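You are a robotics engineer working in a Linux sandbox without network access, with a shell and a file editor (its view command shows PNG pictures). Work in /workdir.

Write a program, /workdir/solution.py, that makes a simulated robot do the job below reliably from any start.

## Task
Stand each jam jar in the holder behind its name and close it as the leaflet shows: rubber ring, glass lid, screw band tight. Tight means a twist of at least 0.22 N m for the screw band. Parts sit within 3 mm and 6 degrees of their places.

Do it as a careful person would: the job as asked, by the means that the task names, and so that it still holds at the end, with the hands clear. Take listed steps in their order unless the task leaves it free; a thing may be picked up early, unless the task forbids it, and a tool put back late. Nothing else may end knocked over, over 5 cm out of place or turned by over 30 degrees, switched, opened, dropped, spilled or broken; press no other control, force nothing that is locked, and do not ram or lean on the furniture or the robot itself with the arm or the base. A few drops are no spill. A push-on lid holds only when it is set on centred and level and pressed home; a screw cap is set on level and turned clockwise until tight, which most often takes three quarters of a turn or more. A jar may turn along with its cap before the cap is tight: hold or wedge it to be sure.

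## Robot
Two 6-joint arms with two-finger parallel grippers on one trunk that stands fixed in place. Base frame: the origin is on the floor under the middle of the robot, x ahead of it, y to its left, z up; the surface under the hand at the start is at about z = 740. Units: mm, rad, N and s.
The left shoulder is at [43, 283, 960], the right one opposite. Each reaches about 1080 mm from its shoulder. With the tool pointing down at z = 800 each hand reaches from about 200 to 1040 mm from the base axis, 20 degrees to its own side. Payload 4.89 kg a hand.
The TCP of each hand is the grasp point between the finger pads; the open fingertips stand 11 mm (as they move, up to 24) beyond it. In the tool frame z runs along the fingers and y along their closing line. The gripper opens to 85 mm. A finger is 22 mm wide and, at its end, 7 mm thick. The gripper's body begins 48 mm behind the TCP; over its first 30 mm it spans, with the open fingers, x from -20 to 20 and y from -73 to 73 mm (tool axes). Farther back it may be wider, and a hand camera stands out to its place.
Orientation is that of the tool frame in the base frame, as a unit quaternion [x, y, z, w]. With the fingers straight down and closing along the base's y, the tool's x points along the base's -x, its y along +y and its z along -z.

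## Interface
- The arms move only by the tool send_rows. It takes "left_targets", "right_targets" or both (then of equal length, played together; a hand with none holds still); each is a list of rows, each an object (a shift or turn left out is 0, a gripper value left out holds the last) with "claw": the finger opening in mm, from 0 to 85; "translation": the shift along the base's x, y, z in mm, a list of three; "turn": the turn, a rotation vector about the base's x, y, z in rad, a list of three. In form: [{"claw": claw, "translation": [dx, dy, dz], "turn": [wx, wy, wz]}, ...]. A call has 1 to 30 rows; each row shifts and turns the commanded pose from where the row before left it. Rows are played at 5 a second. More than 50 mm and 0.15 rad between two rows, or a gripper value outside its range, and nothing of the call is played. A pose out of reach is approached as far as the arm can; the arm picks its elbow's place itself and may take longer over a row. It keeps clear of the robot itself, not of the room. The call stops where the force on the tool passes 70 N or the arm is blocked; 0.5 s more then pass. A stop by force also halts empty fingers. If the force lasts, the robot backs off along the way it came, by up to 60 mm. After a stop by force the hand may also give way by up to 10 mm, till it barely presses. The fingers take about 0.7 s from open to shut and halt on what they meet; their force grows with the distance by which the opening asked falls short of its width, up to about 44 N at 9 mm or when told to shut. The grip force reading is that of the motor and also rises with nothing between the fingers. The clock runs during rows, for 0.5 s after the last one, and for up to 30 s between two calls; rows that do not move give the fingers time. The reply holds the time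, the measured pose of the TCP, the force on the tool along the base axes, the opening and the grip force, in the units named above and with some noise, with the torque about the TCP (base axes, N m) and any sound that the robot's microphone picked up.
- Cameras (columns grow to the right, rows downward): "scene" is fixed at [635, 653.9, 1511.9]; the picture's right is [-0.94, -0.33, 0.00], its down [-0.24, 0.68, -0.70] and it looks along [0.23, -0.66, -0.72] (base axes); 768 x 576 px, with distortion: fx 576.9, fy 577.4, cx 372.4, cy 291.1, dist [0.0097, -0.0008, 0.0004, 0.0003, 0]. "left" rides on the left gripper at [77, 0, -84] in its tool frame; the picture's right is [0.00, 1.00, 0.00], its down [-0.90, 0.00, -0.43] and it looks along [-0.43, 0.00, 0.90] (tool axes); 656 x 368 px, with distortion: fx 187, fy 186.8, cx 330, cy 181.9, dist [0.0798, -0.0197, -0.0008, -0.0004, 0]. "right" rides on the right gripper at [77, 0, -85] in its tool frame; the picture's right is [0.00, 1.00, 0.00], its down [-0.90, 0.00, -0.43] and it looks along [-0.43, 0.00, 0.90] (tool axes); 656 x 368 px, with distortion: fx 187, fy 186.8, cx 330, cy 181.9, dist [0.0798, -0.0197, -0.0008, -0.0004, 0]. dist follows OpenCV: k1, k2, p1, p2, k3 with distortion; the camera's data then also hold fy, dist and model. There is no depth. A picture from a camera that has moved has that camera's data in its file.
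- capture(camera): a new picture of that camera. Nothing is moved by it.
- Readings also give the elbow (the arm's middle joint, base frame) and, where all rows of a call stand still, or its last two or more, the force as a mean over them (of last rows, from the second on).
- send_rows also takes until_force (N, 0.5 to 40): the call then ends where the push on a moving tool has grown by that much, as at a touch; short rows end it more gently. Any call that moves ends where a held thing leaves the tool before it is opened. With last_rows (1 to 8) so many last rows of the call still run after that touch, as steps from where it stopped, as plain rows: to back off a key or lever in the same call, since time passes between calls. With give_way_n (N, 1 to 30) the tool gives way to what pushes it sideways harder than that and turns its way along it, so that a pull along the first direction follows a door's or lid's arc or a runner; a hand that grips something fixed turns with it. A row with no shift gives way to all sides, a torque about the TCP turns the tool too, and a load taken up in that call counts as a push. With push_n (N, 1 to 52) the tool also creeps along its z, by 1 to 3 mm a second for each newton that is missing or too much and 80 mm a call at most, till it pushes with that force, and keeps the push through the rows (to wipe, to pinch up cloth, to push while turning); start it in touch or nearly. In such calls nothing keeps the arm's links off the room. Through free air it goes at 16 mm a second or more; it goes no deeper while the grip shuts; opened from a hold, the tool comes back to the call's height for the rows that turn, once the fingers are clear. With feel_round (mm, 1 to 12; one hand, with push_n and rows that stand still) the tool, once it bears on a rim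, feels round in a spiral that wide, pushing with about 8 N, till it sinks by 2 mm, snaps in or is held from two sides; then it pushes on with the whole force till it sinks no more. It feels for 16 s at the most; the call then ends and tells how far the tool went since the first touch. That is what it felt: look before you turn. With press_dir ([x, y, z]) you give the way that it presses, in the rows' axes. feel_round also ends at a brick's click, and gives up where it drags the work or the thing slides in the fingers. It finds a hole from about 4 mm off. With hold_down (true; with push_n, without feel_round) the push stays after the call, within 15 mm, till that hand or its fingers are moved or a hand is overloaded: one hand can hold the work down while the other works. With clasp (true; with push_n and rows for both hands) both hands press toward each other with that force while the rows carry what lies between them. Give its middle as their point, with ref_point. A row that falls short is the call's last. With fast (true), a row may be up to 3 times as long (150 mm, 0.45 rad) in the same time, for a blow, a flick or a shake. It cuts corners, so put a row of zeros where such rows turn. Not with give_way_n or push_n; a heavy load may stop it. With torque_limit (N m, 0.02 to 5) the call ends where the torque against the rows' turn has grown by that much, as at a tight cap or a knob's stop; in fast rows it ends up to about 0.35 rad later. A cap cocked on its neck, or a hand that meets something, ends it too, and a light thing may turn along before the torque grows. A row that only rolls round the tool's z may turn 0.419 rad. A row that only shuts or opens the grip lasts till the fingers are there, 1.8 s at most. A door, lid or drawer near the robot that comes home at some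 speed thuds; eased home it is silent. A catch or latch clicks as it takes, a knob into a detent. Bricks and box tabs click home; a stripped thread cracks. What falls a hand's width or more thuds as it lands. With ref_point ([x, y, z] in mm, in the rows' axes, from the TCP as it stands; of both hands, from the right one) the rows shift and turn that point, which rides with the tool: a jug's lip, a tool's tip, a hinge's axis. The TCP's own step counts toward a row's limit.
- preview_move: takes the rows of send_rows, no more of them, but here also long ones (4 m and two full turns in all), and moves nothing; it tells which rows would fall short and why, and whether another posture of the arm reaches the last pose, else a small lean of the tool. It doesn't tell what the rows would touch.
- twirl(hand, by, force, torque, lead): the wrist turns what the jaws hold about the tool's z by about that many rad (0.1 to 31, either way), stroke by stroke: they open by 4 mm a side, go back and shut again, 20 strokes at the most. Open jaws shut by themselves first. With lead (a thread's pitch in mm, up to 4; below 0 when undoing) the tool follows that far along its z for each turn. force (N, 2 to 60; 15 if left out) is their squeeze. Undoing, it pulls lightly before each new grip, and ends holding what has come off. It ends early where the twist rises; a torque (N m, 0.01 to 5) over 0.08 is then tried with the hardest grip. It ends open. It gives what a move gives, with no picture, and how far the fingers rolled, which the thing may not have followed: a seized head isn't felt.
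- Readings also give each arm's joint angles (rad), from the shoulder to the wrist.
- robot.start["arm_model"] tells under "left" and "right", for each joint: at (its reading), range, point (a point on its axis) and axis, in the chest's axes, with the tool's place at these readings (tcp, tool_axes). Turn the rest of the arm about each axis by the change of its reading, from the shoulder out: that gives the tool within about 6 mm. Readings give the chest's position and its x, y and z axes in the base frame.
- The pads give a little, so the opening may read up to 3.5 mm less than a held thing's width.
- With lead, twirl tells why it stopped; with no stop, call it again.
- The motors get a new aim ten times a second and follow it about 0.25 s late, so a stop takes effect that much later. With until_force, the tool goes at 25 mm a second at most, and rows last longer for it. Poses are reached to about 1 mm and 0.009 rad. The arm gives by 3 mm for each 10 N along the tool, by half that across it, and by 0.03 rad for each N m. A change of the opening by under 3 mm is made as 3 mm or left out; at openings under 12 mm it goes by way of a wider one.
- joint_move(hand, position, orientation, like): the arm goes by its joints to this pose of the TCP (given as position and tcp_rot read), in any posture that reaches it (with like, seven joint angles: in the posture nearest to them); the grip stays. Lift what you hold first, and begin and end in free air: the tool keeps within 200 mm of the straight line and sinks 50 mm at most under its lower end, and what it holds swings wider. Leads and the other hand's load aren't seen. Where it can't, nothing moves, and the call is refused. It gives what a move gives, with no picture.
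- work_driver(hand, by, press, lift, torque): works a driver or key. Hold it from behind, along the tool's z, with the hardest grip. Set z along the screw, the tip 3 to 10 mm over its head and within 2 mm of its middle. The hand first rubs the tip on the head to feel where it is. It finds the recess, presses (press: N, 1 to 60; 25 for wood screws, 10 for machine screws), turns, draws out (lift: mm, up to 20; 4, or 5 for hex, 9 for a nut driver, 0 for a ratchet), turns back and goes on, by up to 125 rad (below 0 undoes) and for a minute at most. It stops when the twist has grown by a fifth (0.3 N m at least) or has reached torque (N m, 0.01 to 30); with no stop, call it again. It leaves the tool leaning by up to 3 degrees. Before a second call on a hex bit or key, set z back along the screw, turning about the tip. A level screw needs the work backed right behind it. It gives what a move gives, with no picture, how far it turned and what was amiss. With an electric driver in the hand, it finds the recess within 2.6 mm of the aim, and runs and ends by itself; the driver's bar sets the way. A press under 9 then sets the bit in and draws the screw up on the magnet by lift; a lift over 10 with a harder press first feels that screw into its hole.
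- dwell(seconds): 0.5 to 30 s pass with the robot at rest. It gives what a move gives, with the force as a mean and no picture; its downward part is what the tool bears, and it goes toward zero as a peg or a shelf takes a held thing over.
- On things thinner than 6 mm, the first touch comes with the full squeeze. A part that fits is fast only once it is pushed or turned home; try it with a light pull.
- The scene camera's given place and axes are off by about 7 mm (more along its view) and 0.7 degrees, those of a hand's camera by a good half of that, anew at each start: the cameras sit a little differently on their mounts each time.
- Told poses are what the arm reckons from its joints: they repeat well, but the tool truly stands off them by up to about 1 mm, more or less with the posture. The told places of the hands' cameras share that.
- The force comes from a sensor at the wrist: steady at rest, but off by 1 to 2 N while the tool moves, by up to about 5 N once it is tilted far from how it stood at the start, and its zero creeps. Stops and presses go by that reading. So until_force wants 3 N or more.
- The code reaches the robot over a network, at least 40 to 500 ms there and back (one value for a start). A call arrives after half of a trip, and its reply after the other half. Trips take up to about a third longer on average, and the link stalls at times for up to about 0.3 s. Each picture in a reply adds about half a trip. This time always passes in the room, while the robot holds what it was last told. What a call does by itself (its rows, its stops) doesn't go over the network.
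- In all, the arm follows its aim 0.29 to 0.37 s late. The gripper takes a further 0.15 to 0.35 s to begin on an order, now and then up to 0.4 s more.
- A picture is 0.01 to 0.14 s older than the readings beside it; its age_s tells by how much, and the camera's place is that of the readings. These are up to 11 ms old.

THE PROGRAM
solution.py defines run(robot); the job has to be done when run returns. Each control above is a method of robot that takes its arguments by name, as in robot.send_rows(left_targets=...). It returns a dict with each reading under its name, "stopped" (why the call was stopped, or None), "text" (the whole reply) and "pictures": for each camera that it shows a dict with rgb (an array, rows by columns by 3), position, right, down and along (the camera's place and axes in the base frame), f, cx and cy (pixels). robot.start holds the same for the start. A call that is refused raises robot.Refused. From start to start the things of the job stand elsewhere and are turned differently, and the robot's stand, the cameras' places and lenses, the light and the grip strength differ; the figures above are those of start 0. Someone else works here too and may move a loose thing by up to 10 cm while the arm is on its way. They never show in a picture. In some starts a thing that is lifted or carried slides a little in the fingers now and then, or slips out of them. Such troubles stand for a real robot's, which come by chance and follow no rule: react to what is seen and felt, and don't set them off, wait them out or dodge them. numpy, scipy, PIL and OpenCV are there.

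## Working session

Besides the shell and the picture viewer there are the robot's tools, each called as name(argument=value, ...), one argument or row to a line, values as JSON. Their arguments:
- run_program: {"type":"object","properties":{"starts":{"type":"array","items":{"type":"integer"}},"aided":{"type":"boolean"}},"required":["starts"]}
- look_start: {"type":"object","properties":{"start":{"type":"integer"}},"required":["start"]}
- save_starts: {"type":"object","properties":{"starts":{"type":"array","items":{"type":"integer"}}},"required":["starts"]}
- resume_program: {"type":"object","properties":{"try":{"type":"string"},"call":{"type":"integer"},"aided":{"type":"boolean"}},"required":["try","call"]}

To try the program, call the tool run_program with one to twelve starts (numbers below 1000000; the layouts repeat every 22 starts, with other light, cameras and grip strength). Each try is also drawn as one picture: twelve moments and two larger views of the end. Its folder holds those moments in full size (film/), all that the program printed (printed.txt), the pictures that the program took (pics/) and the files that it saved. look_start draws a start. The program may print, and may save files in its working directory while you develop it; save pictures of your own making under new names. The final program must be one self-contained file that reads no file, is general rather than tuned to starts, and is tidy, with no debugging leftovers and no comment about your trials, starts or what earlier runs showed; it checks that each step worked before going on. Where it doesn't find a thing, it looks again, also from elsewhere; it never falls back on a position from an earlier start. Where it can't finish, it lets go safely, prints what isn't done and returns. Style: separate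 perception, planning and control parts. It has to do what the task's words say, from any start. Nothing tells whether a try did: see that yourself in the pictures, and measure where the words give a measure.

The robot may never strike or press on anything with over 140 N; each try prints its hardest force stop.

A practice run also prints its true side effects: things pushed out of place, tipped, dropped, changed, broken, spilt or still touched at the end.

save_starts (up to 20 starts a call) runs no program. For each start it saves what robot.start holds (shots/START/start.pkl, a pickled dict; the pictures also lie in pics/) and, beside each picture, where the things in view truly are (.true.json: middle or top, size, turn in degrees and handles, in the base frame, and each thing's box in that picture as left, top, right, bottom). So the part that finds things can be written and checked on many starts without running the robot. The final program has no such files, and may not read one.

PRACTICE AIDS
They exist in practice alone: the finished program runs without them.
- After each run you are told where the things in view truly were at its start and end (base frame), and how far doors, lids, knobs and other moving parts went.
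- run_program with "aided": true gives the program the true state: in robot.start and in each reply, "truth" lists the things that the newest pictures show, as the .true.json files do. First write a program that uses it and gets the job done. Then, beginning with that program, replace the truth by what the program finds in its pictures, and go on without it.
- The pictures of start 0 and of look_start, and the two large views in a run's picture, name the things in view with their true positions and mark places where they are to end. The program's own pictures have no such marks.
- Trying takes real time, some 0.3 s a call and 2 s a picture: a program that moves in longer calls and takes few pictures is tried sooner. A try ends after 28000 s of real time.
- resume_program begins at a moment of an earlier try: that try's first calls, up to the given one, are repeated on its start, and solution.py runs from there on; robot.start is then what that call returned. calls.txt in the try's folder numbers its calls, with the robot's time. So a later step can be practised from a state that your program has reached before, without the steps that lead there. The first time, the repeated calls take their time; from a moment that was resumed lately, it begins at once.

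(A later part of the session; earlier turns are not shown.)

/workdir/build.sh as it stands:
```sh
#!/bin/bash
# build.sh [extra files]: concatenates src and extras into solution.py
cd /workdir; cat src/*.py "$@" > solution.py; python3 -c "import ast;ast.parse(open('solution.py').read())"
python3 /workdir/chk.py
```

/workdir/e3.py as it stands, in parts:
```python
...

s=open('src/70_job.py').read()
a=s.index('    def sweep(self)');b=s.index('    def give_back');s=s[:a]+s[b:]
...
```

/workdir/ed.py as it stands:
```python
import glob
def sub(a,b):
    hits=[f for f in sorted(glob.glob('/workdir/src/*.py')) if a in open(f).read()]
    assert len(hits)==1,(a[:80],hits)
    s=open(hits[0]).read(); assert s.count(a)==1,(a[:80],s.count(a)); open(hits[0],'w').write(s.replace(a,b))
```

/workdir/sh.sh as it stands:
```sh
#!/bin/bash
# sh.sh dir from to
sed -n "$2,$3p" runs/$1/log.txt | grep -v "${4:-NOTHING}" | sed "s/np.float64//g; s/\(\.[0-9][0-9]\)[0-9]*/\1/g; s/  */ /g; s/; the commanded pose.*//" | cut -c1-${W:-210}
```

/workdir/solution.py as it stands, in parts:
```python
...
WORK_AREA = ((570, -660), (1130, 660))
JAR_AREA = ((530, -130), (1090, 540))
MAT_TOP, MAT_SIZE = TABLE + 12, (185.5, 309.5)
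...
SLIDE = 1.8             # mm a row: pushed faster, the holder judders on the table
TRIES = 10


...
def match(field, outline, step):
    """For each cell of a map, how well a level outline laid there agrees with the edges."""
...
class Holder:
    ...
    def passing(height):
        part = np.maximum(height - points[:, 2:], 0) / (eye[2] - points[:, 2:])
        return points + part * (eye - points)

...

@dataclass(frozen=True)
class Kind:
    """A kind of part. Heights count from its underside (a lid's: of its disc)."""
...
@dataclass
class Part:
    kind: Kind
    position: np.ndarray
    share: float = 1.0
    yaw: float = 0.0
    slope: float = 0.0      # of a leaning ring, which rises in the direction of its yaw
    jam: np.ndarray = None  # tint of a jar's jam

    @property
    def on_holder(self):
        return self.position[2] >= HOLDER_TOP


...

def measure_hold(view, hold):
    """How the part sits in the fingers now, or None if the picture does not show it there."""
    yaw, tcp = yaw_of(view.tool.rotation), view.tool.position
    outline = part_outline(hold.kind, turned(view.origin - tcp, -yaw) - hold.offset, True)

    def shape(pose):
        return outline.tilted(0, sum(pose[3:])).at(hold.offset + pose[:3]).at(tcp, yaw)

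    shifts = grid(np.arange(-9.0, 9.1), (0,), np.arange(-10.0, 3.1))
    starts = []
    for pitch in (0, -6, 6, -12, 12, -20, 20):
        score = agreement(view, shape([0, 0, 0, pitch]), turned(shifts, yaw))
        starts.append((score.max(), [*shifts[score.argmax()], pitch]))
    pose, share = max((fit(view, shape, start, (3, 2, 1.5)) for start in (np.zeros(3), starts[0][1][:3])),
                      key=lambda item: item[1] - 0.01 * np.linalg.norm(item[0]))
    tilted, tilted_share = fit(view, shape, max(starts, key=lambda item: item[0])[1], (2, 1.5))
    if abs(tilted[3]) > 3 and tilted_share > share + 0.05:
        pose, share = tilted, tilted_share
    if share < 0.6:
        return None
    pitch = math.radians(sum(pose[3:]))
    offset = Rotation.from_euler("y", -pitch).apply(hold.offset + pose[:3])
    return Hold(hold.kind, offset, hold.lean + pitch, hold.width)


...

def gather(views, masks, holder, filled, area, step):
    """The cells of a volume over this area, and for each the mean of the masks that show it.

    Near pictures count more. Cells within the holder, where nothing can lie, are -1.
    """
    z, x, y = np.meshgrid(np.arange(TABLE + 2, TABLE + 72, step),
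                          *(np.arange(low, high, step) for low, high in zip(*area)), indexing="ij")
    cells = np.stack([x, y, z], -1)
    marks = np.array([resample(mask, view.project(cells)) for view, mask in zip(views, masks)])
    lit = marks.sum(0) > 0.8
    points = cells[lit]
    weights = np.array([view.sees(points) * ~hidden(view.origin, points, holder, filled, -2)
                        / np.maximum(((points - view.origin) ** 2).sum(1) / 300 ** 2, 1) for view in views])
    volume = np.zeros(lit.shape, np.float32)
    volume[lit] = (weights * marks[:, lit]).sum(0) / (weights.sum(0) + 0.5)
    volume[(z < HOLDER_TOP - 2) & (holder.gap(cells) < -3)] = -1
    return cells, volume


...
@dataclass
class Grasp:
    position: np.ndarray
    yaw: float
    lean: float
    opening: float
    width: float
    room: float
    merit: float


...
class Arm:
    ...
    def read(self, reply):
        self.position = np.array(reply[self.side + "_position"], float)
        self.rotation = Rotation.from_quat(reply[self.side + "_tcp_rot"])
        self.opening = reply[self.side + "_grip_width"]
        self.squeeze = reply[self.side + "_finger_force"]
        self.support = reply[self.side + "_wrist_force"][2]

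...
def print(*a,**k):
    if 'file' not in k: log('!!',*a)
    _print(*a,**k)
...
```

```bash
cd /workdir; n=$(grep -n -m1 "^!!" runs/037_start140/log.txt | cut -d: -f1); W=260 ./sh.sh 037_start140 $((n-9)) $((n+3)); grep -n "70 N\|force on the tool" runs/037_start140/log.txt | cut -c1-260 | head -3; echo; grep -n "screw<" runs/037_start143/log.txt | sed 's/stopped in row/row/; s/(right hand): the//' | cut -c1-200 | tail -12
```

```text
#109 pic left look<look_from<search
 = find_parts jar [940. 375. 752.]0.83 [953. 311. 752.]0.68
#110 t194.2 l move<go<look_from [939.8, 374.8, 864.5] [0.3, 0.0, 0.0] F [0.4, -0.7, 0.1] Mz 0.01 w 85.1 0.2 
#111 pic left look<look_from<fetch
 = measure_closely jar [939.73 374.43 752. ] sh 0.81 yaw -1 slope 0 | true-est [-0.73 0.57 0. ] tilt 0 yaw -90.0 goose
#112 t197.8 l move<take<fetch [940.1, 374.7, 849.7] [88.5, 0.0, 0.2] F [0.6, -0.5, -0.3] Mz 0.01 w 62.4 0.0 
#113 t198.9 l move<settle<take [939.8, 375.0, 841.2] [89.1, 0.0, 0.2] F [1.0, -0.2, 0.0] Mz 0.01 w 62.4 0.0 
#114 t201.7 l feel<take<fetch [939.9, 374.8, 799.4] [89.1, 0.1, 0.2] F [0.7, -0.4, -0.1] Mz 0.01 w 62.4 0.0 
#115 t203.2 l grip<take<fetch [939.8, 374.9, 799.4] [89.1, 0.3, -0.3] F [0.7, -0.5, -0.2] Mz 0.02 w 40.3 0.0 
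!! Setback: the fingers did not close on a jar.
#116 t204.3 l grip<free_hands<fill [939.8, 374.9, 799.4] [89.1, 0.3, -0.3] F [0.9, -0.3, -0.1] Mz 0.02 w 40.3 0.1 
#117 t205.9 l move<rise<free_hands [939.7, 374.9, 862.2] [89.1, 0.3, -0.3] F [0.8, -0.4, -0.5] Mz 0.0 w 40.3 0.1 
#118 t209.4 l move<go<look_from [899.9, 269.6, 950.3] [0.0, -0.3, -0.1] F [0.8, -0.2, -0.9] Mz 0.0 w 85.1 0.1 
267:#211 t342.3 l press<sink<lay_ring [658.3, 9.1, 832.5] [-8.7, 0.3, -0.1] F [0.3, -1.3, 1.4] Mz 0.01 w 41.9 0.7 stopped in row 6 (left hand): the force on the tool passed its limit at 70 N (the readings are from after the stop); the commanded pose is now the

622:#490 t760.6 r screw<start_band<add [665.9, 43.5, 832.8] [-115.0, 0.0, 0.2] F [2.1, 1.6, 4.8] Mz 0.02 w 49.9 27.7 
634:#501 t786.0 r screw<tighten<fill [666.1, 43.4, 831.1] [-114.8, 0.3, -0.2] F [0.0, 2.9, 4.2] Mz 0.01 w 49.9 29.6 
639:#506 t800.3 r screw<tighten<fill [665.7, 43.2, 831.9] [24.4, -0.2, 0.1] F [0.7, 0.4, 0.2] Mz -0.05 w 50.4 29.7 row 14  torque grew by the amount asked; the commanded pose is now the measured one
644:#511 t809.1 r screw<tighten<fill [665.3, 43.6, 832.4] [107.2, 0.0, 0.0] F [-0.4, 0.3, 0.2] Mz -0.48 w 49.9 29.3 row 3  torque grew by the amount asked; the commanded pose is now the measured one
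678:#540 t858.7 r screw<start_band<add [749.2, -35.9, 834.5] [-114.4, -2.8, -0.3] F [-0.5, 2.0, 3.6] Mz 0.01 w 50.4 34.0 
688:#549 t882.1 r screw<tighten<fill [748.6, -36.0, 831.1] [-114.9, -0.0, 0.3] F [0.4, 1.2, 3.2] Mz 0.02 w 49.9 29.5 
693:#554 t896.7 r screw<tighten<fill [748.0, -36.0, 831.8] [22.6, -0.1, 0.1] F [0.2, 0.1, 0.5] Mz -0.08 w 49.9 35.3 row 14  torque grew by the amount asked; the commanded pose is now the measured one
697:#558 t905.1 r screw<tighten<fill [748.8, -35.9, 832.1] [108.8, 0.0, 0.0] F [-0.3, 1.0, 0.3] Mz -0.1 w 50.4 35.1 row 3  torque grew by the amount asked; the commanded pose is now the measured one
724:#580 t949.3 r screw<start_band<add [744.8, 45.3, 833.5] [-114.5, -0.0, 0.3] F [2.0, 1.4, 4.1] Mz 0.01 w 49.1 33.4 
737:#592 t975.8 r screw<tighten<fill [745.1, 46.1, 831.2] [-114.7, 0.4, -0.0] F [0.3, 1.2, 3.3] Mz 0.03 w 50.4 31.8 
742:#597 t989.9 r screw<tighten<fill [744.9, 46.0, 831.9] [18.6, -0.2, -0.0] F [-0.3, 1.1, 0.8] Mz -0.06 w 48.9 33.9 row 14  torque grew by the amount asked; the commanded pose is now the measured one
747:#602 t999.5 r screw<tighten<fill [745.2, 46.6, 833.6] [105.0, -0.1, -0.1] F [0.6, 1.5, 0.3] Mz -0.08 w 49.1 32.8 row 4  torque grew by the amount asked; the commanded pose is now the measured one
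```

```bash
cd /workdir; W=220 ./sh.sh 037_start140 258 280; grep -l "passed its limit" runs/03[1-7]_*/log.txt; grep -h "passed its limit" runs/03[1-7]_*/log.txt | cut -c1-110
```

```text
#205 pic left look<still_holds<check_hold
 = measure_hold rubber ring off [ 0.36 0.01 -17.47] d [ 0.45 0.01 -1.47] lean 0.0 dl 0.0 | true-est [-0.66 -0.31 0.37] tilt 0 yaw -90.0 rubbe
#206 t332.5 l move<rise<go [857.6, 454.3, 862.7] [0.0, -0.2, 0.0] F [0.5, -0.7, -0.5] Mz 0.01 w 41.9 0.5 
#207 t336.8 l move<go<look_into [734.2, -3.8, 862.3] [-8.8, 0.2, -0.1] F [0.7, -0.3, -0.2] Mz 0.01 w 42.2 0.3 
#208 pic left look<look_into<lay_ring
 = measure_hold rubber ring off [ 0.43 -0.03 -17.76] d [ 0.07 -0.04 -0.29] lean 0.0 dl 0.0 | true-est [-0.62 -0.11 0.46] tilt 1 yaw -99.0 rubbe
 = read_pocket ['jar'] [658.17 8.68] | true-est [-0.17 0.32 0. ] tilt 0 yaw -99.0 goose
#209 t338.6 l move<hover<lay_ring [657.7, 8.2, 862.5] [-8.7, 0.2, -0.2] F [0.9, -0.7, -0.4] Mz 0.01 w 42.2 0.7 
#210 t340.2 l move<settle<hover [657.8, 8.6, 837.6] [-8.7, 0.3, -0.3] F [0.5, -0.5, -0.1] Mz 0.01 w 41.9 0.9 
#211 t342.3 l press<sink<lay_ring [658.3, 9.1, 832.5] [-8.7, 0.3, -0.1] F [0.3, -1.3, 1.4] Mz 0.01 w 41.9 0.7 stopped in row 6 (left hand): the force on the tool passed its limit at 70 N (the readings are from after the 
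#212 t344.1 l press<sink<lay_ring [658.4, 9.1, 832.1] [-8.7, 0.2, -0.2] F [-0.1, -0.6, 3.9] Mz 0.0 w 42.2 1.1 
#213 t345.4 l grip<release<leave [658.4, 9.1, 830.2] [-8.7, 0.2, -0.2] F [0.5, -0.8, 0.2] Mz 0.02 w 53.1 0.0 
#214 t346.9 l move<rise<go [658.1, 9.1, 858.5] [-8.7, 0.2, -0.2] F [0.8, -0.5, -0.6] Mz 0.01 w 53.1 0.0 
#215 t348.4 l move<go<look_into [734.1, -1.9, 858.9] [-8.8, 0.1, 0.3] F [0.0, -0.4, -0.2] Mz 0.01 w 53.1 0.1 
#216 pic left look<look_into<centre_ring
 = read_pocket ['jar', 'ring'] [657.71 9.38] | true-est [ 1.29 -0.38 0. ] tilt 0 yaw -102.0 rubbe
 = ring_offset [ 0.66 -0.17]
#217 t351.1 l move<go<look_from [900.1, 270.5, 949.3] [-0.0, -0.2, 0.1] F [0.5, -1.0, -0.2] Mz 0.01 w 85.1 0.1 
#218 pic left look<look_from<search
 = find_parts rubber ring [857. 374. 760.]1.00 [857. 294. 760.]1.00 [857. 214. 760.]1.00
#219 t353.5 l move<go<look_from [857.4, 374.4, 849.7] [-0.0, -0.2, 0.1] F [0.4, -0.9, 0.1] Mz 0.01 w 85.1 0.1 
#220 t355.0 l move<go<look_from [857.4, 374.3, 816.6] [-0.0, -0.2, 0.1] F [0.4, -1.0, 0.1] Mz 0.02 w 85.1 0.1 
#221 pic left look<look_from<fetch
runs/033_start17/log.txt
runs/037_start140/log.txt
#371 t624.2 l feel<sweep<search [756.7, -32.0, 798.4] [91.5, 0.1, -0.2] F [-0.8, -1.4, 1.3] Mz 0.01 w 6.5 1.7 
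#211 t342.3 l press<sink<lay_ring [658.3, 9.1, 832.5] [-8.7, 0.3, -0.1] F [0.3, -1.3, 1.4] Mz 0.01 w 41.9 0.7 
```

```bash
cd /workdir; python3 - <<'E'
from ed import sub
sub('''    shown = (np.hypot(*points.T[:2]) < 11) & (np.hypot(*through.T[:2]) < 11.5)
''','''    inside, passing = np.hypot(*points.T[:2]) < 11, np.hypot(*through.T[:2])
    shown = inside & (passing < max(11.5, passing[inside].min() + 3))
''')
E
./build.sh; python3 - <<'E'
import ast,re
s=open('/workdir/solution.py').read();T=ast.parse(s)
names=[]
for n in ast.walk(T):
    if isinstance(n,(ast.FunctionDef,ast.ClassDef)): names.append(n.name)
for n in T.body:
    if isinstance(n,ast.Assign):
        for t in n.targets: names+=[x.id for x in ast.walk(t) if isinstance(x,ast.Name)]
    if isinstance(n,(ast.Import,ast.ImportFrom)): names+=[a.asname or a.name for a in n.names]
print([n for n in names if len(re.findall(r'\b'+n+r'\b',s))<2])
L=s.split('\n')
for i,l in enumerate(L):
    if re.match(r'(def |class |@dataclass|# ====)',l) and i>2 and not (L[i-1].startswith('@') or (L[i-1]=='' and (L[i-2]=='' and L[i-3]!='' or L[i-2].startswith('# ===')))): print('spacing',i+1,l)
print(len(L),max(map(len,L)),repr(s[-40:]))
E
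python3 -m pyflakes solution.py 2>&1 | head; grep -n "#" solution.py | cut -c1-140
```

```text
arity self.bench.tight.add(index) 1740
arity inspected.add(level) 1795
attr part.sum 279
['__add__']
spacing 857 # ================================================================== planning
spacing 1284 class Bench:
1819 111 '\n\n\ndef run(robot):\n    Job(robot).run()\n'
python3.13: No module named pyflakes
19:# The table and the set
29:LID_PLUG = 12.7         # radius of what goes into the jar's mouth
31:FLAVOURS = {"apricot": (0.51, -0.63), "strawberry": (0.75, -0.06),  # logs of red and blue over green
34:REFLECTION = (0.13, -0.04)      # the lamp's tint against the glass, and each jam's direction from it
36:RING_WALL = 7.0         # between the fingers, with one of them inside the ring
38:# The robot
43:GAMMA = 2.2             # of the cameras' pictures
45:# The way of working
46:WORK_X = 685.0          # where the holder's middle stands while it is filled
47:CLEAR = BAND_TOP + 12   # nothing on the table reaches this height
48:HIGH = TABLE + 210      # from here a hand's camera overlooks a mat
49:STROKE = 2.0            # the wrist turns this far either way
50:TWIST = 0.35            # N m to which a band is tightened
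51:SLIDE = 1.8             # mm a row: pushed faster, the holder judders on the table
55:# ================================================================ perception
242:    height, place = crests(255 * (profile / 255) ** GAMMA)    # in linear light, blur does not shift an edge
443:    side: str       # the hand on whose side it is laid out
444:    radius: float   # of its top face
446:    height: float   # of its top face
447:    width: float    # between the fingers
448:    pinch: float    # height of the fingertips when they take it
449:    rests: tuple    # heights on which it may lie, the usual one first
450:    seat: float     # height at which it belongs in the holder
469:    slope: float = 0.0      # of a leaning ring, which rises in the direction of its yaw
470:    jam: np.ndarray = None  # tint of a jar's jam
857:# ================================================================== planning
1055:# =================================================================== control
1067:        self.taken = {}     # for each kind, the last one taken, with a place and a yaw to set it down
1068:        self.tare = 0.0     # the upward force that the wrist reads in free air
1545:        self.tried = []         # the parts that were reached for
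1547:    # ---- taking parts
1597:    # ---- setting parts in their places
1745:    # ---- the order of work
```

```bash
cd /workdir; python3 - <<'E'
from ed import sub
import glob
for f in sorted(glob.glob('src/*.py')):
    s=open(f).read().strip('\n')
    open(f,'w').write(s+('\n' if f.endswith('70_job.py') else '\n\n\n'))
sub('TRIES = 10\n','TRIES = 10              # for each step\n')
sub('JAR_AREA = ((530, -130), (1090, 540))','JAR_AREA = ((530, -130), (1090, 540))   # where a jar can come to lie')
sub('''@dataclass
class Holder:''','''# ---- the holder and the mats

@dataclass
class Holder:''')
sub('''@dataclass(frozen=True)
class Kind:''','''# ---- loose parts

@dataclass(frozen=True)
class Kind:''')
sub('def measure_hold(','# ---- parts in the fingers and in the pockets\n\ndef measure_hold(')
sub('def gather(','# ---- fallen parts\n\ndef gather(')
sub('''class Part:
''','''class Part:
    """A part as it was seen: the place of its underside, and the share of its outline that showed."""
''')
sub('''class Grasp:
''','''class Grasp:
    """A pose of the TCP, the opening before and after gripping, and the room beside the fingers."""
''')
E
./build.sh; head -60 solution.py | tail -12; grep -n -B3 -A3 "^# ====" solution.py | head -40; rm -rf src_037; cp -r src src_038; cp solution.py solution_038.py
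```

```text
arity self.bench.tight.add(index) 1752
arity inspected.add(level) 1807
attr part.sum 279
STROKE = 2.0            # the wrist turns this far either way
TWIST = 0.35            # N m to which a band is tightened
SLIDE = 1.8             # mm a row: pushed faster, the holder judders on the table
TRIES = 10              # for each step


# ================================================================ perception

def fingertip(opening):
    """How far the fingertips stand beyond the TCP at this opening."""
    return math.sqrt(57.0 ** 2 - (opening / 2 - 5.5) ** 2) - 32.6

52-TRIES = 10              # for each step
53-
54-
55:# ================================================================ perception
56-
57-def fingertip(opening):
58-    """How far the fingertips stand beyond the TCP at this opening."""
--
864-    return Part(FALLEN, position + shifts[shift], scores.max(), yaws[turn])
865-
866-
867:# ================================================================== planning
868-
869-def hand_rotation(yaw=0.0, lean=0.0):
870-    """Fingers down and closing along y, leaned outwards about that line, then turned by yaw."""
--
1063-    return 0.0, end
1064-
1065-
1066:# =================================================================== control
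1067-
1068-class Setback(Exception):
1069-    """A step did not work out; it may be tried again."""
```

run_program(
  starts=[200,201,202,203,204,205,206,207,208,209,210,211],
)

```text
start 200: the program ran to its end; ended at 1174 s after 674 calls; force stops 0; side effects: none; picture: runs/038_start200/film.png
truly, at the start (base frame, mm): marble jar holder middle [924.0, 56.0, 755.0], turned -83.0 degrees; strawberry jam jar middle [937.0, 293.0, 783.0], turned -86.0 degrees; apricot jam jar middle [943.0, 214.0, 783.0], turned -86.0 degrees; plum jam jar middle [925.0, 453.0, 783.0], turned -86.0 degrees; gooseberry jam jar middle [931.0, 373.0, 783.0], turned -86.0 degrees; rubber ring middle [843.0, 447.0, 762.0], turned -86.0 degrees; rubber ring middle [849.0, 367.0, 762.0], turned -86.0 degrees; rubber ring middle [855.0, 287.0, 762.0], turned -86.0 degrees; rubber ring middle [861.0, 208.0, 762.0], turned -86.0 degrees; glass lid middle [822.0, -95.0, 753.0], turned -91.0 degrees; glass lid middle [820.0, -175.0, 753.0], turned -91.0 degrees; glass lid middle [819.0, -255.0, 753.0], turned -91.0 degrees; glass lid middle [818.0, -335.0, 753.0], turned -91.0 degrees; screw band middle [904.0, -96.0, 762.0], turned 179.0 degrees; screw band middle [902.0, -176.0, 762.0], turned 179.0 degrees; screw band middle [901.0, -256.0, 762.0], turned 179.0 degrees
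truly, at the end (base frame, mm): marble jar holder middle [913.0, 58.0, 755.0], turned -84.0 degrees; strawberry jam jar middle [958.0, 104.0, 783.0], turned -82.0 degrees; apricot jam jar middle [967.0, 22.0, 783.0], turned -84.0 degrees; plum jam jar middle [879.0, 95.0, 783.0], turned -81.0 degrees; gooseberry jam jar middle [888.0, 13.0, 783.0], turned -83.0 degrees; glass lid middle [958.0, 104.0, 817.0], turned -85.0 degrees; glass lid middle [878.0, 95.0, 817.0], turned -84.0 degrees; glass lid middle [967.0, 22.0, 817.0], turned -84.0 degrees; glass lid middle [887.0, 13.0, 817.0], turned -84.0 degrees; screw band middle [967.0, 22.0, 815.0], turned 106.0 degrees; screw band middle [879.0, 95.0, 815.0], turned 105.0 degrees; screw band middle [888.0, 13.0, 815.0], turned 108.0 degrees; screw band middle [958.0, 104.0, 815.0], turned 101.0 degrees; jam jar board middle [900.0, 331.0, 751.0], turned -86.0 degrees; jam lid board middle [868.0, -215.0, 746.0], turned -91.0 degrees
Setback: the left hand did not arrive (stopped in row 5 (left hand): the held thing left the tool; the commanded pose is now the measured one).
Setback: a screw band cannot be taken where it was seen.
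All four jars stand closed in their pockets.

start 201: the program ran to its end; ended at 1211 s after 670 calls; force stops 0; side effects: none; picture: runs/038_start201/film.png
truly, at the start (base frame, mm): marble jar holder middle [884.0, -13.0, 755.0], turned -84.0 degrees; strawberry jam jar middle [927.0, 214.0, 783.0], turned -90.0 degrees; apricot jam jar middle [928.0, 134.0, 783.0], turned -90.0 degrees; plum jam jar middle [926.0, 374.0, 783.0], turned -90.0 degrees; gooseberry jam jar middle [927.0, 294.0, 783.0], turned -90.0 degrees; rubber ring middle [844.0, 373.0, 762.0], turned -90.0 degrees; rubber ring middle [845.0, 293.0, 762.0], turned -90.0 degrees; rubber ring middle [845.0, 213.0, 762.0], turned -90.0 degrees; rubber ring middle [846.0, 133.0, 762.0], turned -90.0 degrees; glass lid middle [857.0, -165.0, 753.0], turned -90.0 degrees; glass lid middle [857.0, -245.0, 753.0], turned -90.0 degrees; glass lid middle [857.0, -325.0, 753.0], turned -90.0 degrees; glass lid middle [857.0, -405.0, 753.0], turned -90.0 degrees; screw band middle [939.0, -165.0, 762.0], turned 180.0 degrees; screw band middle [939.0, -245.0, 762.0], turned 180.0 degrees; screw band middle [939.0, -325.0, 762.0], turned 180.0 degrees
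truly, at the end (base frame, mm): marble jar holder middle [874.0, -2.0, 755.0], turned -83.0 degrees; strawberry jam jar middle [918.0, 44.0, 783.0], turned -83.0 degrees; apricot jam jar middle [928.0, -38.0, 783.0], turned -82.0 degrees; plum jam jar middle [839.0, 35.0, 783.0], turned -83.0 degrees; gooseberry jam jar middle [849.0, -47.0, 783.0], turned -82.0 degrees; glass lid middle [919.0, 44.0, 817.0], turned -82.0 degrees; glass lid middle [928.0, -37.0, 817.0], turned -81.0 degrees; glass lid middle [839.0, 35.0, 817.0], turned -83.0 degrees; glass lid middle [850.0, -46.0, 817.0], turned -82.0 degrees; screw band middle [928.0, -38.0, 815.0], turned 111.0 degrees; screw band middle [849.0, -47.0, 815.0], turned 109.0 degrees; screw band middle [839.0, 35.0, 815.0], turned 109.0 degrees; screw band middle [918.0, 44.0, 815.0], turned 110.0 degrees; jam jar board middle [893.0, 254.0, 751.0], turned -90.0 degrees; jam lid board middle [905.0, -285.0, 746.0], turned -90.0 degrees
All four jars stand closed in their pockets.

start 202: the program ran to its end; ended at 2321 s after 1399 calls; force stops 0; side effects: none; picture: runs/038_start202/film.png
truly, at the start (base frame, mm): marble jar holder middle [899.0, -5.0, 755.0], turned -79.0 degrees; strawberry jam jar middle [939.0, 226.0, 783.0], turned -168.0 degrees; apricot jam jar middle [927.0, 159.0, 783.0], turned -94.0 degrees; plum jam jar middle [943.0, 399.0, 783.0], turned -94.0 degrees; gooseberry jam jar middle [938.0, 319.0, 783.0], turned -94.0 degrees; rubber ring middle [861.0, 404.0, 762.0], turned -94.0 degrees; rubber ring middle [856.0, 325.0, 762.0], turned -94.0 degrees; rubber ring middle [850.0, 245.0, 762.0], turned -94.0 degrees; rubber ring middle [845.0, 165.0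, 762.0], turned -94.0 degrees; glass lid middle [832.0, -175.0, 753.0], turned -83.0 degrees; glass lid middle [841.0, -254.0, 753.0], turned -83.0 degrees; glass lid middle [850.0, -333.0, 753.0], turned -83.0 degrees; glass lid middle [859.0, -413.0, 753.0], turned -83.0 degrees; screw band middle [913.0, -165.0, 762.0], turned -173.0 degrees; screw band middle [922.0, -245.0, 762.0], turned -173.0 degrees; screw band middle [932.0, -324.0, 762.0], turned -173.0 degrees
truly, at the end (base frame, mm): marble jar holder middle [892.0, 18.0, 755.0], turned -78.0 degrees; strawberry jam jar middle [947.0, 236.0, 783.0], turned -172.0 degrees; apricot jam jar middle [665.0, 460.0, 771.0], turned 0.0 degrees; plum jam jar middle [943.0, 399.0, 783.0], turned -94.0 degrees; gooseberry jam jar middle [870.0, -29.0, 783.0], turned -78.0 degrees; rubber ring middle [858.0, 326.0, 762.0], turned -94.0 degrees; rubber ring middle [851.0, 245.0, 762.0], turned -94.0 degrees; rubber ring middle [845.0, 165.0, 762.0], turned -94.0 degrees; glass lid middle [832.0, -175.0, 753.0], turned -83.0 degrees; glass lid middle [841.0, -254.0, 753.0], turned -83.0 degrees; glass lid middle [871.0, -29.0, 817.0], turned -70.0 degrees; glass lid middle [859.0, -413.0, 753.0], turned -83.0 degrees; screw band middle [913.0, -165.0, 762.0], turned -173.0 degrees; screw band middle [870.0, -29.0, 815.0], turned 120.0 degrees; screw band middle [932.0, -324.0, 762.0], turned -173.0 degrees; screw band middle [941.0, -404.0, 762.0], turned -173.0 degrees
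Setback: a jar cannot be taken where it was seen.
Setback: a jar cannot be taken where it was seen.
Setback: the fingers met something beside a fallen jar.
Setback: the fingers met something beside a fallen jar.
Setback: the fingers met something beside a fallen jar.
Setback: the fingers met something beside a fallen jar.
Setback: the fingers met something beside a fallen jar.
Setback: the fingers met something beside a fallen jar.
Setback: the fingers met something beside a fallen jar.
Setback: a jar cannot be taken where it was seen.
Setback: the fingers met something beside a fallen jar.
Setback: the fingers met something beside a fallen jar.
Setback: the fingers met something beside a fallen jar.
Setback: the fingers met something beside a fallen jar.
Setback: the fingers met something beside a fallen jar.
Setback: the fingers met something beside a fallen jar.
Setback: the fingers met something beside a fallen jar.
Setback: the fingers met something beside a fallen jar.
Setback: the fingers met something beside a fallen jar.
Setback: the fingers met something beside a fallen jar.
Setback: the fingers met something beside a fallen jar.
Setback: the fingers met something beside a fallen jar.
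Setback: the fingers met something beside a fallen jar.
Setback: the fingers met something beside a fallen jar.
Setback: the fingers met something beside a fallen jar.
Setback: the fingers met something beside a fallen jar.
Setback: the fingers met something beside a fallen jar.
Setback: the fingers met something beside a fallen jar.
Setback: the fingers met something beside a fallen jar.
Setback: the fingers met something beside a fallen jar.
Setback: no jar lay ready to be taken.
Not done: plum: no jar; plum: no rubber ring; plum: no glass lid; plum: no screw band; apricot: no jar; apricot: no rubber ring; apricot: no glass lid; apricot: no screw band; strawberry: no jar; strawberry: no rubber ring; strawberry: no glass lid; strawberry: no screw band

start 203: the program ran to its end; ended at 1190 s after 689 calls; force stops 0; side effects: none; picture: runs/038_start203/film.png
truly, at the start (base frame, mm): marble jar holder middle [933.0, -1.0, 755.0], turned -92.0 degrees; strawberry jam jar middle [907.0, 232.0, 783.0], turned -107.0 degrees; apricot jam jar middle [877.0, 140.0, 783.0], turned -110.0 degrees; plum jam jar middle [954.0, 385.0, 783.0], turned -107.0 degrees; gooseberry jam jar middle [931.0, 309.0, 783.0], turned -107.0 degrees; rubber ring middle [876.0, 409.0, 762.0], turned -107.0 degrees; rubber ring middle [852.0, 333.0, 762.0], turned -107.0 degrees; rubber ring middle [829.0, 256.0, 762.0], turned -107.0 degrees; rubber ring middle [805.0, 180.0, 762.0], turned -107.0 degrees; glass lid middle [833.0, -151.0, 753.0], turned -95.0 degrees; glass lid middle [826.0, -230.0, 753.0], turned -95.0 degrees; glass lid middle [818.0, -310.0, 753.0], turned -95.0 degrees; glass lid middle [811.0, -390.0, 753.0], turned -95.0 degrees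; screw band middle [915.0, -158.0, 762.0], turned 175.0 degrees; screw band middle [907.0, -238.0, 762.0], turned 175.0 degrees; screw band middle [900.0, -318.0, 762.0], turned 175.0 degrees
truly, at the end (base frame, mm): marble jar holder middle [929.0, -6.0, 755.0], turned -93.0 degrees; strawberry jam jar middle [980.0, 33.0, 783.0], turned -93.0 degrees; apricot jam jar middle [976.0, -50.0, 783.0], turned -93.0 degrees; plum jam jar middle [900.0, 35.0, 783.0], turned -92.0 degrees; gooseberry jam jar middle [896.0, -45.0, 783.0], turned -93.0 degrees; glass lid middle [976.0, -50.0, 817.0], turned -100.0 degrees; glass lid middle [899.0, 35.0, 817.0], turned -99.0 degrees; glass lid middle [897.0, -45.0, 817.0], turned -100.0 degrees; glass lid middle [980.0, 33.0, 817.0], turned -100.0 degrees; screw band middle [976.0, -50.0, 815.0], turned 93.0 degrees; screw band middle [896.0, -45.0, 815.0], turned 94.0 degrees; screw band middle [900.0, 35.0, 815.0], turned 95.0 degrees; screw band middle [980.0, 33.0, 815.0], turned 79.0 degrees; jam lid board middle [870.0, -275.0, 746.0], turned -95.0 degrees; jam jar board middle [886.0, 281.0, 751.0], turned -107.0 degrees
Setback: a screw band cannot be taken where it was seen.
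All four jars stand closed in their pockets.

start 204: the program ran to its end; ended at 1188 s after 636 calls; force stops 0; side effects: none; picture: runs/038_start204/film.png
truly, at the start (base frame, mm): marble jar holder middle [910.0, -6.0, 755.0], turned -100.0 degrees; strawberry jam jar middle [907.0, 244.0, 783.0], turned -89.0 degrees; apricot jam jar middle [909.0, 164.0, 783.0], turned -89.0 degrees; plum jam jar middle [904.0, 404.0, 783.0], turned -89.0 degrees; gooseberry jam jar middle [906.0, 324.0, 783.0], turned -89.0 degrees; rubber ring middle [822.0, 402.0, 762.0], turned -89.0 degrees; rubber ring middle [824.0, 322.0, 762.0], turned -89.0 degrees; rubber ring middle [825.0, 242.0, 762.0], turned -89.0 degrees; rubber ring middle [827.0, 162.0, 762.0], turned -89.0 degrees; glass lid middle [810.0, -179.0, 753.0], turned -81.0 degrees; glass lid middle [823.0, -258.0, 753.0], turned -81.0 degrees; glass lid middle [837.0, -337.0, 753.0], turned -81.0 degrees; glass lid middle [850.0, -416.0, 753.0], turned -81.0 degrees; screw band middle [891.0, -165.0, 762.0], turned -171.0 degrees; screw band middle [904.0, -244.0, 762.0], turned -171.0 degrees; screw band middle [917.0, -323.0, 762.0], turned -171.0 degrees
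truly, at the end (base frame, mm): marble jar holder middle [899.0, -12.0, 755.0], turned -101.0 degrees; strawberry jam jar middle [955.0, 18.0, 783.0], turned -100.0 degrees; apricot jam jar middle [940.0, -63.0, 783.0], turned -101.0 degrees; plum jam jar middle [877.0, 33.0, 783.0], turned -99.0 degrees; gooseberry jam jar middle [861.0, -47.0, 783.0], turned -101.0 degrees; glass lid middle [955.0, 18.0, 817.0], turned -89.0 degrees; glass lid middle [940.0, -63.0, 817.0], turned -92.0 degrees; glass lid middle [861.0, -48.0, 817.0], turned -92.0 degrees; glass lid middle [877.0, 33.0, 817.0], turned -88.0 degrees; screw band middle [940.0, -63.0, 815.0], turned 114.0 degrees; screw band middle [861.0, -47.0, 815.0], turned 115.0 degrees; screw band middle [877.0, 33.0, 815.0], turned 116.0 degrees; screw band middle [955.0, 18.0, 815.0], turned 116.0 degrees; jam jar board middle [873.0, 283.0, 751.0], turned -89.0 degrees; jam lid board middle [877.0, -289.0, 746.0], turned -81.0 degrees
All four jars stand closed in their pockets.

start 205: the program ran to its end; ended at 1233 s after 606 calls; force stops 0; side effects: none; picture: runs/038_start205/film.png
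truly, at the start (base frame, mm): marble jar holder middle [880.0, -18.0, 755.0], turned -96.0 degrees; strawberry jam jar middle [909.0, 225.0, 783.0], turned -91.0 degrees; apricot jam jar middle [909.0, 145.0, 783.0], turned -91.0 degrees; plum jam jar middle [911.0, 385.0, 783.0], turned -91.0 degrees; gooseberry jam jar middle [910.0, 305.0, 783.0], turned -91.0 degrees; rubber ring middle [829.0, 385.0, 762.0], turned -91.0 degrees; rubber ring middle [828.0, 305.0, 762.0], turned -91.0 degrees; rubber ring middle [827.0, 225.0, 762.0], turned -91.0 degrees; rubber ring middle [827.0, 145.0, 762.0], turned -91.0 degrees; glass lid middle [857.0, -165.0, 753.0], turned -90.0 degrees; glass lid middle [857.0, -245.0, 753.0], turned -90.0 degrees; glass lid middle [857.0, -325.0, 753.0], turned -90.0 degrees; glass lid middle [857.0, -405.0, 753.0], turned -90.0 degrees; screw band middle [939.0, -165.0, 762.0], turned 180.0 degrees; screw band middle [939.0, -245.0, 762.0], turned 180.0 degrees; screw band middle [939.0, -325.0, 762.0], turned 180.0 degrees
truly, at the end (base frame, mm): marble jar holder middle [872.0, -13.0, 755.0], turned -96.0 degrees; strawberry jam jar middle [925.0, 22.0, 783.0], turned -94.0 degrees; apricot jam jar middle [916.0, -60.0, 783.0], turned -96.0 degrees; plum jam jar middle [846.0, 30.0, 783.0], turned -94.0 degrees; gooseberry jam jar middle [837.0, -51.0, 783.0], turned -94.0 degrees; glass lid middle [926.0, 22.0, 817.0], turned -94.0 degrees; glass lid middle [917.0, -60.0, 817.0], turned -95.0 degrees; glass lid middle [838.0, -51.0, 817.0], turned -87.0 degrees; glass lid middle [846.0, 30.0, 817.0], turned -95.0 degrees; screw band middle [916.0, -60.0, 815.0], turned 108.0 degrees; screw band middle [837.0, -51.0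, 815.0], turned 104.0 degrees; screw band middle [846.0, 30.0, 815.0], turned 108.0 degrees; screw band middle [925.0, 22.0, 815.0], turned 106.0 degrees; jam jar board middle [876.0, 265.0, 751.0], turned -91.0 degrees; jam lid board middle [905.0, -285.0, 746.0], turned -90.0 degrees
All four jars stand closed in their pockets.

start 206: the program ran to its end; ended at 1104 s after 660 calls; force stops 0; side effects: none; picture: runs/038_start206/film.png
truly, at the start (base frame, mm): marble jar holder middle [918.0, 62.0, 755.0], turned -100.0 degrees; strawberry jam jar middle [953.0, 311.0, 783.0], turned 175.0 degrees; apricot jam jar middle [939.0, 215.0, 783.0], turned -90.0 degrees; plum jam jar middle [936.0, 447.0, 783.0], turned -125.0 degrees; gooseberry jam jar middle [939.0, 375.0, 783.0], turned -90.0 degrees; rubber ring middle [857.0, 455.0, 762.0], turned -90.0 degrees; rubber ring middle [857.0, 375.0, 762.0], turned -90.0 degrees; rubber ring middle [857.0, 295.0, 762.0], turned -90.0 degrees; rubber ring middle [857.0, 215.0, 762.0], turned -90.0 degrees; glass lid middle [846.0, -97.0, 753.0], turned -86.0 degrees; glass lid middle [851.0, -176.0, 753.0], turned -86.0 degrees; glass lid middle [857.0, -256.0, 753.0], turned -86.0 degrees; glass lid middle [862.0, -336.0, 753.0], turned -86.0 degrees; screw band middle [928.0, -91.0, 762.0], turned -176.0 degrees; screw band middle [933.0, -171.0, 762.0], turned -176.0 degrees; screw band middle [938.0, -251.0, 762.0], turned -176.0 degrees
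truly, at the end (base frame, mm): marble jar holder middle [915.0, 46.0, 755.0], turned -100.0 degrees; strawberry jam jar middle [971.0, 78.0, 783.0], turned -99.0 degrees; apricot jam jar middle [957.0, -4.0, 783.0], turned -100.0 degrees; plum jam jar middle [893.0, 92.0, 783.0], turned -98.0 degrees; gooseberry jam jar middle [878.0, 11.0, 783.0], turned -99.0 degrees; glass lid middle [893.0, 91.0, 817.0], turned -91.0 degrees; glass lid middle [956.0, -4.0, 817.0], turned -93.0 degrees; glass lid middle [972.0, 77.0, 817.0], turned -94.0 degrees; glass lid middle [878.0, 11.0, 817.0], turned -95.0 degrees; screw band middle [971.0, 78.0, 815.0], turned 111.0 degrees; screw band middle [957.0, -4.0, 815.0], turned 112.0 degrees; screw band middle [878.0, 11.0, 815.0], turned 108.0 degrees; screw band middle [893.0, 92.0, 815.0], turned 113.0 degrees; jam jar board middle [905.0, 335.0, 751.0], turned -90.0 degrees; jam lid board middle [902.0, -214.0, 746.0], turned -86.0 degrees
Setback: the left hand did not arrive (stopped in row 5 (left hand): the held thing left the tool; the commanded pose is now the measured one).
All four jars stand closed in their pockets.

start 207: the program ran to its end; ended at 1252 s after 610 calls; force stops 0; side effects: none; picture: runs/038_start207/film.png
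truly, at the start (base frame, mm): marble jar holder middle [914.0, 17.0, 755.0], turned -96.0 degrees; strawberry jam jar middle [939.0, 245.0, 783.0], turned -90.0 degrees; apricot jam jar middle [939.0, 165.0, 783.0], turned -90.0 degrees; plum jam jar middle [939.0, 405.0, 783.0], turned -90.0 degrees; gooseberry jam jar middle [939.0, 325.0, 783.0], turned -90.0 degrees; rubber ring middle [857.0, 405.0, 762.0], turned -90.0 degrees; rubber ring middle [857.0, 325.0, 762.0], turned -90.0 degrees; rubber ring middle [857.0, 245.0, 762.0], turned -90.0 degrees; rubber ring middle [857.0, 165.0, 762.0], turned -90.0 degrees; glass lid middle [822.0, -157.0, 753.0], turned -89.0 degrees; glass lid middle [823.0, -237.0, 753.0], turned -89.0 degrees; glass lid middle [824.0, -317.0, 753.0], turned -89.0 degrees; glass lid middle [825.0, -397.0, 753.0], turned -89.0 degrees; screw band middle [904.0, -156.0, 762.0], turned -179.0 degrees; screw band middle [905.0, -236.0, 762.0], turned -179.0 degrees; screw band middle [906.0, -316.0, 762.0], turned -179.0 degrees
truly, at the end (base frame, mm): marble jar holder middle [909.0, 4.0, 755.0], turned -97.0 degrees; strawberry jam jar middle [962.0, 38.0, 783.0], turned -96.0 degrees; apricot jam jar middle [952.0, -43.0, 783.0], turned -97.0 degrees; plum jam jar middle [883.0, 48.0, 783.0], turned -95.0 degrees; gooseberry jam jar middle [873.0, -33.0, 783.0], turned -96.0 degrees; glass lid middle [962.0, 39.0, 817.0], turned -90.0 degrees; glass lid middle [953.0, -43.0, 817.0], turned -96.0 degrees; glass lid middle [873.0, -33.0, 817.0], turned -95.0 degrees; glass lid middle [883.0, 48.0, 817.0], turned -93.0 degrees; screw band middle [952.0, -43.0, 815.0], turned 109.0 degrees; screw band middle [883.0, 48.0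, 815.0], turned 110.0 degrees; screw band middle [873.0, -33.0, 815.0], turned 109.0 degrees; screw band middle [962.0, 38.0, 815.0], turned 105.0 degrees; jam lid board middle [871.0, -276.0, 746.0], turned -89.0 degrees; jam jar board middle [905.0, 285.0, 751.0], turned -90.0 degrees
All four jars stand closed in their pockets.

start 208: the program ran to its end; ended at 1122 s after 641 calls; force stops 0; side effects: none; picture: runs/038_start208/film.png
truly, at the start (base frame, mm): marble jar holder middle [916.0, -22.0, 755.0], turned -91.0 degrees; strawberry jam jar middle [925.0, 230.0, 783.0], turned -81.0 degrees; apricot jam jar middle [923.0, 148.0, 783.0], turned 3.0 degrees; plum jam jar middle [901.0, 389.0, 783.0], turned -81.0 degrees; gooseberry jam jar middle [913.0, 310.0, 783.0], turned -81.0 degrees; rubber ring middle [820.0, 376.0, 762.0], turned -81.0 degrees; rubber ring middle [832.0, 297.0, 762.0], turned -81.0 degrees; rubber ring middle [844.0, 218.0, 762.0], turned -81.0 degrees; rubber ring middle [856.0, 139.0, 762.0], turned -81.0 degrees; glass lid middle [857.0, -165.0, 753.0], turned -90.0 degrees; glass lid middle [857.0, -245.0, 753.0], turned -90.0 degrees; glass lid middle [857.0, -325.0, 753.0], turned -90.0 degrees; glass lid middle [857.0, -405.0, 753.0], turned -90.0 degrees; screw band middle [939.0, -165.0, 762.0], turned 180.0 degrees; screw band middle [939.0, -245.0, 762.0], turned 180.0 degrees; screw band middle [939.0, -325.0, 762.0], turned 180.0 degrees
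truly, at the end (base frame, mm): marble jar holder middle [908.0, -15.0, 755.0], turned -90.0 degrees; strawberry jam jar middle [957.0, 26.0, 783.0], turned -88.0 degrees; apricot jam jar middle [957.0, -57.0, 783.0], turned 90.0 degrees; plum jam jar middle [877.0, 25.0, 783.0], turned -88.0 degrees; gooseberry jam jar middle [877.0, -56.0, 783.0], turned -89.0 degrees; glass lid middle [957.0, 26.0, 817.0], turned -88.0 degrees; glass lid middle [957.0, -56.0, 817.0], turned -91.0 degrees; glass lid middle [877.0, 25.0, 817.0], turned -88.0 degrees; glass lid middle [878.0, -56.0, 817.0], turned -89.0 degrees; screw band middle [957.0, -57.0, 815.0], turned 105.0 degrees; screw band middle [877.0, -56.0, 815.0], turned 107.0 degrees; screw band middle [877.0, 25.0, 815.0], turned 108.0 degrees; screw band middle [957.0, 26.0, 815.0], turned 108.0 degrees; jam jar board middle [885.0, 265.0, 751.0], turned -81.0 degrees; jam lid board middle [905.0, -285.0, 746.0], turned -90.0 degrees
All four jars stand closed in their pockets.

start 209: the program ran to its end; ended at 1313 s after 639 calls; force stops 0; side effects: none; picture: runs/038_start209/film.png
truly, at the start (base frame, mm): marble jar holder middle [902.0, -6.0, 755.0], turned -88.0 degrees; strawberry jam jar middle [903.0, 239.0, 783.0], turned -96.0 degrees; apricot jam jar middle [895.0, 159.0, 783.0], turned -96.0 degrees; plum jam jar middle [938.0, 387.0, 783.0], turned -110.0 degrees; gooseberry jam jar middle [912.0, 318.0, 783.0], turned -96.0 degrees; rubber ring middle [839.0, 407.0, 762.0], turned -96.0 degrees; rubber ring middle [830.0, 327.0, 762.0], turned -96.0 degrees; rubber ring middle [822.0, 247.0, 762.0], turned -96.0 degrees; rubber ring middle [813.0, 168.0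, 762.0], turned -96.0 degrees; glass lid middle [857.0, -165.0, 753.0], turned -90.0 degrees; glass lid middle [857.0, -245.0, 753.0], turned -90.0 degrees; glass lid middle [857.0, -325.0, 753.0], turned -90.0 degrees; glass lid middle [857.0, -405.0, 753.0], turned -90.0 degrees; screw band middle [939.0, -165.0, 762.0], turned 180.0 degrees; screw band middle [939.0, -245.0, 762.0], turned 180.0 degrees; screw band middle [939.0, -325.0, 762.0], turned 180.0 degrees
truly, at the end (base frame, mm): marble jar holder middle [895.0, 0.0, 755.0], turned -87.0 degrees; strawberry jam jar middle [942.0, 43.0, 783.0], turned -85.0 degrees; apricot jam jar middle [946.0, -39.0, 783.0], turned -86.0 degrees; plum jam jar middle [862.0, 39.0, 783.0], turned -84.0 degrees; gooseberry jam jar middle [867.0, -43.0, 783.0], turned -86.0 degrees; glass lid middle [941.0, 43.0, 817.0], turned -86.0 degrees; glass lid middle [946.0, -39.0, 817.0], turned -78.0 degrees; glass lid middle [862.0, 38.0, 817.0], turned -85.0 degrees; glass lid middle [867.0, -43.0, 817.0], turned -84.0 degrees; screw band middle [946.0, -39.0, 815.0], turned 109.0 degrees; screw band middle [867.0, -43.0, 815.0], turned 108.0 degrees; screw band middle [862.0, 39.0, 815.0], turned 113.0 degrees; screw band middle [942.0, 43.0, 815.0], turned -145.0 degrees; jam jar board middle [874.0, 282.0, 751.0], turned -96.0 degrees; jam lid board middle [905.0, -285.0, 746.0], turned -90.0 degrees
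All four jars stand closed in their pockets.

start 210: the program ran to its end; ended at 1059 s after 632 calls; force stops 0; side effects: none; picture: runs/038_start210/film.png
truly, at the start (base frame, mm): marble jar holder middle [892.0, -10.0, 755.0], turned -79.0 degrees; strawberry jam jar middle [914.0, 239.0, 783.0], turned -91.0 degrees; apricot jam jar middle [912.0, 159.0, 783.0], turned -91.0 degrees; plum jam jar middle [925.0, 410.0, 783.0], turned 1.0 degrees; gooseberry jam jar middle [916.0, 319.0, 783.0], turned -91.0 degrees; rubber ring middle [835.0, 400.0, 762.0], turned -91.0 degrees; rubber ring middle [834.0, 320.0, 762.0], turned -91.0 degrees; rubber ring middle [832.0, 240.0, 762.0], turned -91.0 degrees; rubber ring middle [830.0, 160.0, 762.0], turned -91.0 degrees; glass lid middle [814.0, -166.0, 753.0], turned -89.0 degrees; glass lid middle [816.0, -246.0, 753.0], turned -89.0 degrees; glass lid middle [819.0, -326.0, 753.0], turned -89.0 degrees; glass lid middle [821.0, -406.0, 753.0], turned -89.0 degrees; screw band middle [896.0, -164.0, 762.0], turned -179.0 degrees; screw band middle [898.0, -244.0, 762.0], turned -179.0 degrees; screw band middle [901.0, -324.0, 762.0], turned -179.0 degrees
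truly, at the end (base frame, mm): marble jar holder middle [885.0, 11.0, 755.0], turned -78.0 degrees; strawberry jam jar middle [924.0, 62.0, 783.0], turned -76.0 degrees; apricot jam jar middle [942.0, -19.0, 783.0], turned -77.0 degrees; plum jam jar middle [846.0, 45.0, 783.0], turned 104.0 degrees; gooseberry jam jar middle [864.0, -36.0, 783.0], turned -77.0 degrees; glass lid middle [942.0, -19.0, 817.0], turned -77.0 degrees; glass lid middle [847.0, 45.0, 817.0], turned -73.0 degrees; glass lid middle [864.0, -36.0, 817.0], turned -69.0 degrees; glass lid middle [924.0, 63.0, 817.0], turned -74.0 degrees; screw band middle [924.0, 62.0, 815.0], turned 113.0 degrees; screw band middle [864.0, -36.0, 815.0], turned 109.0 degrees; screw band middle [846.0, 45.0, 815.0], turned 111.0 degrees; screw band middle [942.0, -19.0, 815.0], turned 110.0 degrees; jam lid board middle [866.0, -285.0, 746.0], turned -89.0 degrees; jam jar board middle [881.0, 279.0, 751.0], turned -91.0 degrees
All four jars stand closed in their pockets.

start 211: the program ran to its end; ended at 1245 s after 638 calls; force stops 0; side effects: none; picture: runs/038_start211/film.png
truly, at the start (base frame, mm): marble jar holder middle [909.0, -4.0, 755.0], turned -74.0 degrees; strawberry jam jar middle [930.0, 242.0, 783.0], turned -94.0 degrees; apricot jam jar middle [925.0, 163.0, 783.0], turned -94.0 degrees; plum jam jar middle [955.0, 391.0, 783.0], turned 70.0 degrees; gooseberry jam jar middle [935.0, 322.0, 783.0], turned -94.0 degrees; rubber ring middle [858.0, 407.0, 762.0], turned -94.0 degrees; rubber ring middle [853.0, 327.0, 762.0], turned -94.0 degrees; rubber ring middle [848.0, 248.0, 762.0], turned -94.0 degrees; rubber ring middle [843.0, 168.0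, 762.0], turned -94.0 degrees; glass lid middle [857.0, -165.0, 753.0], turned -90.0 degrees; glass lid middle [857.0, -245.0, 753.0], turned -90.0 degrees; glass lid middle [857.0, -325.0, 753.0], turned -90.0 degrees; glass lid middle [857.0, -405.0, 753.0], turned -90.0 degrees; screw band middle [939.0, -165.0, 762.0], turned 180.0 degrees; screw band middle [939.0, -245.0, 762.0], turned 180.0 degrees; screw band middle [939.0, -325.0, 762.0], turned 180.0 degrees
truly, at the end (base frame, mm): marble jar holder middle [899.0, 20.0, 755.0], turned -74.0 degrees; strawberry jam jar middle [935.0, 74.0, 783.0], turned -72.0 degrees; apricot jam jar middle [958.0, -5.0, 783.0], turned -73.0 degrees; plum jam jar middle [859.0, 51.0, 783.0], turned 109.0 degrees; gooseberry jam jar middle [881.0, -28.0, 783.0], turned -73.0 degrees; glass lid middle [935.0, 74.0, 817.0], turned -71.0 degrees; glass lid middle [958.0, -5.0, 817.0], turned -72.0 degrees; glass lid middle [859.0, 51.0, 817.0], turned -71.0 degrees; glass lid middle [881.0, -28.0, 817.0], turned -73.0 degrees; screw band middle [935.0, 74.0, 815.0], turned 111.0 degrees; screw band middle [881.0, -28.0, 815.0], turned 110.0 degrees; screw band middle [859.0, 51.0, 815.0], turned 109.0 degrees; screw band middle [958.0, -5.0, 815.0], turned 109.0 degrees; jam jar board middle [900.0, 286.0, 751.0], turned -93.0 degrees; jam lid board middle [905.0, -285.0, 746.0], turned -90.0 degrees
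All four jars stand closed in their pockets.
```

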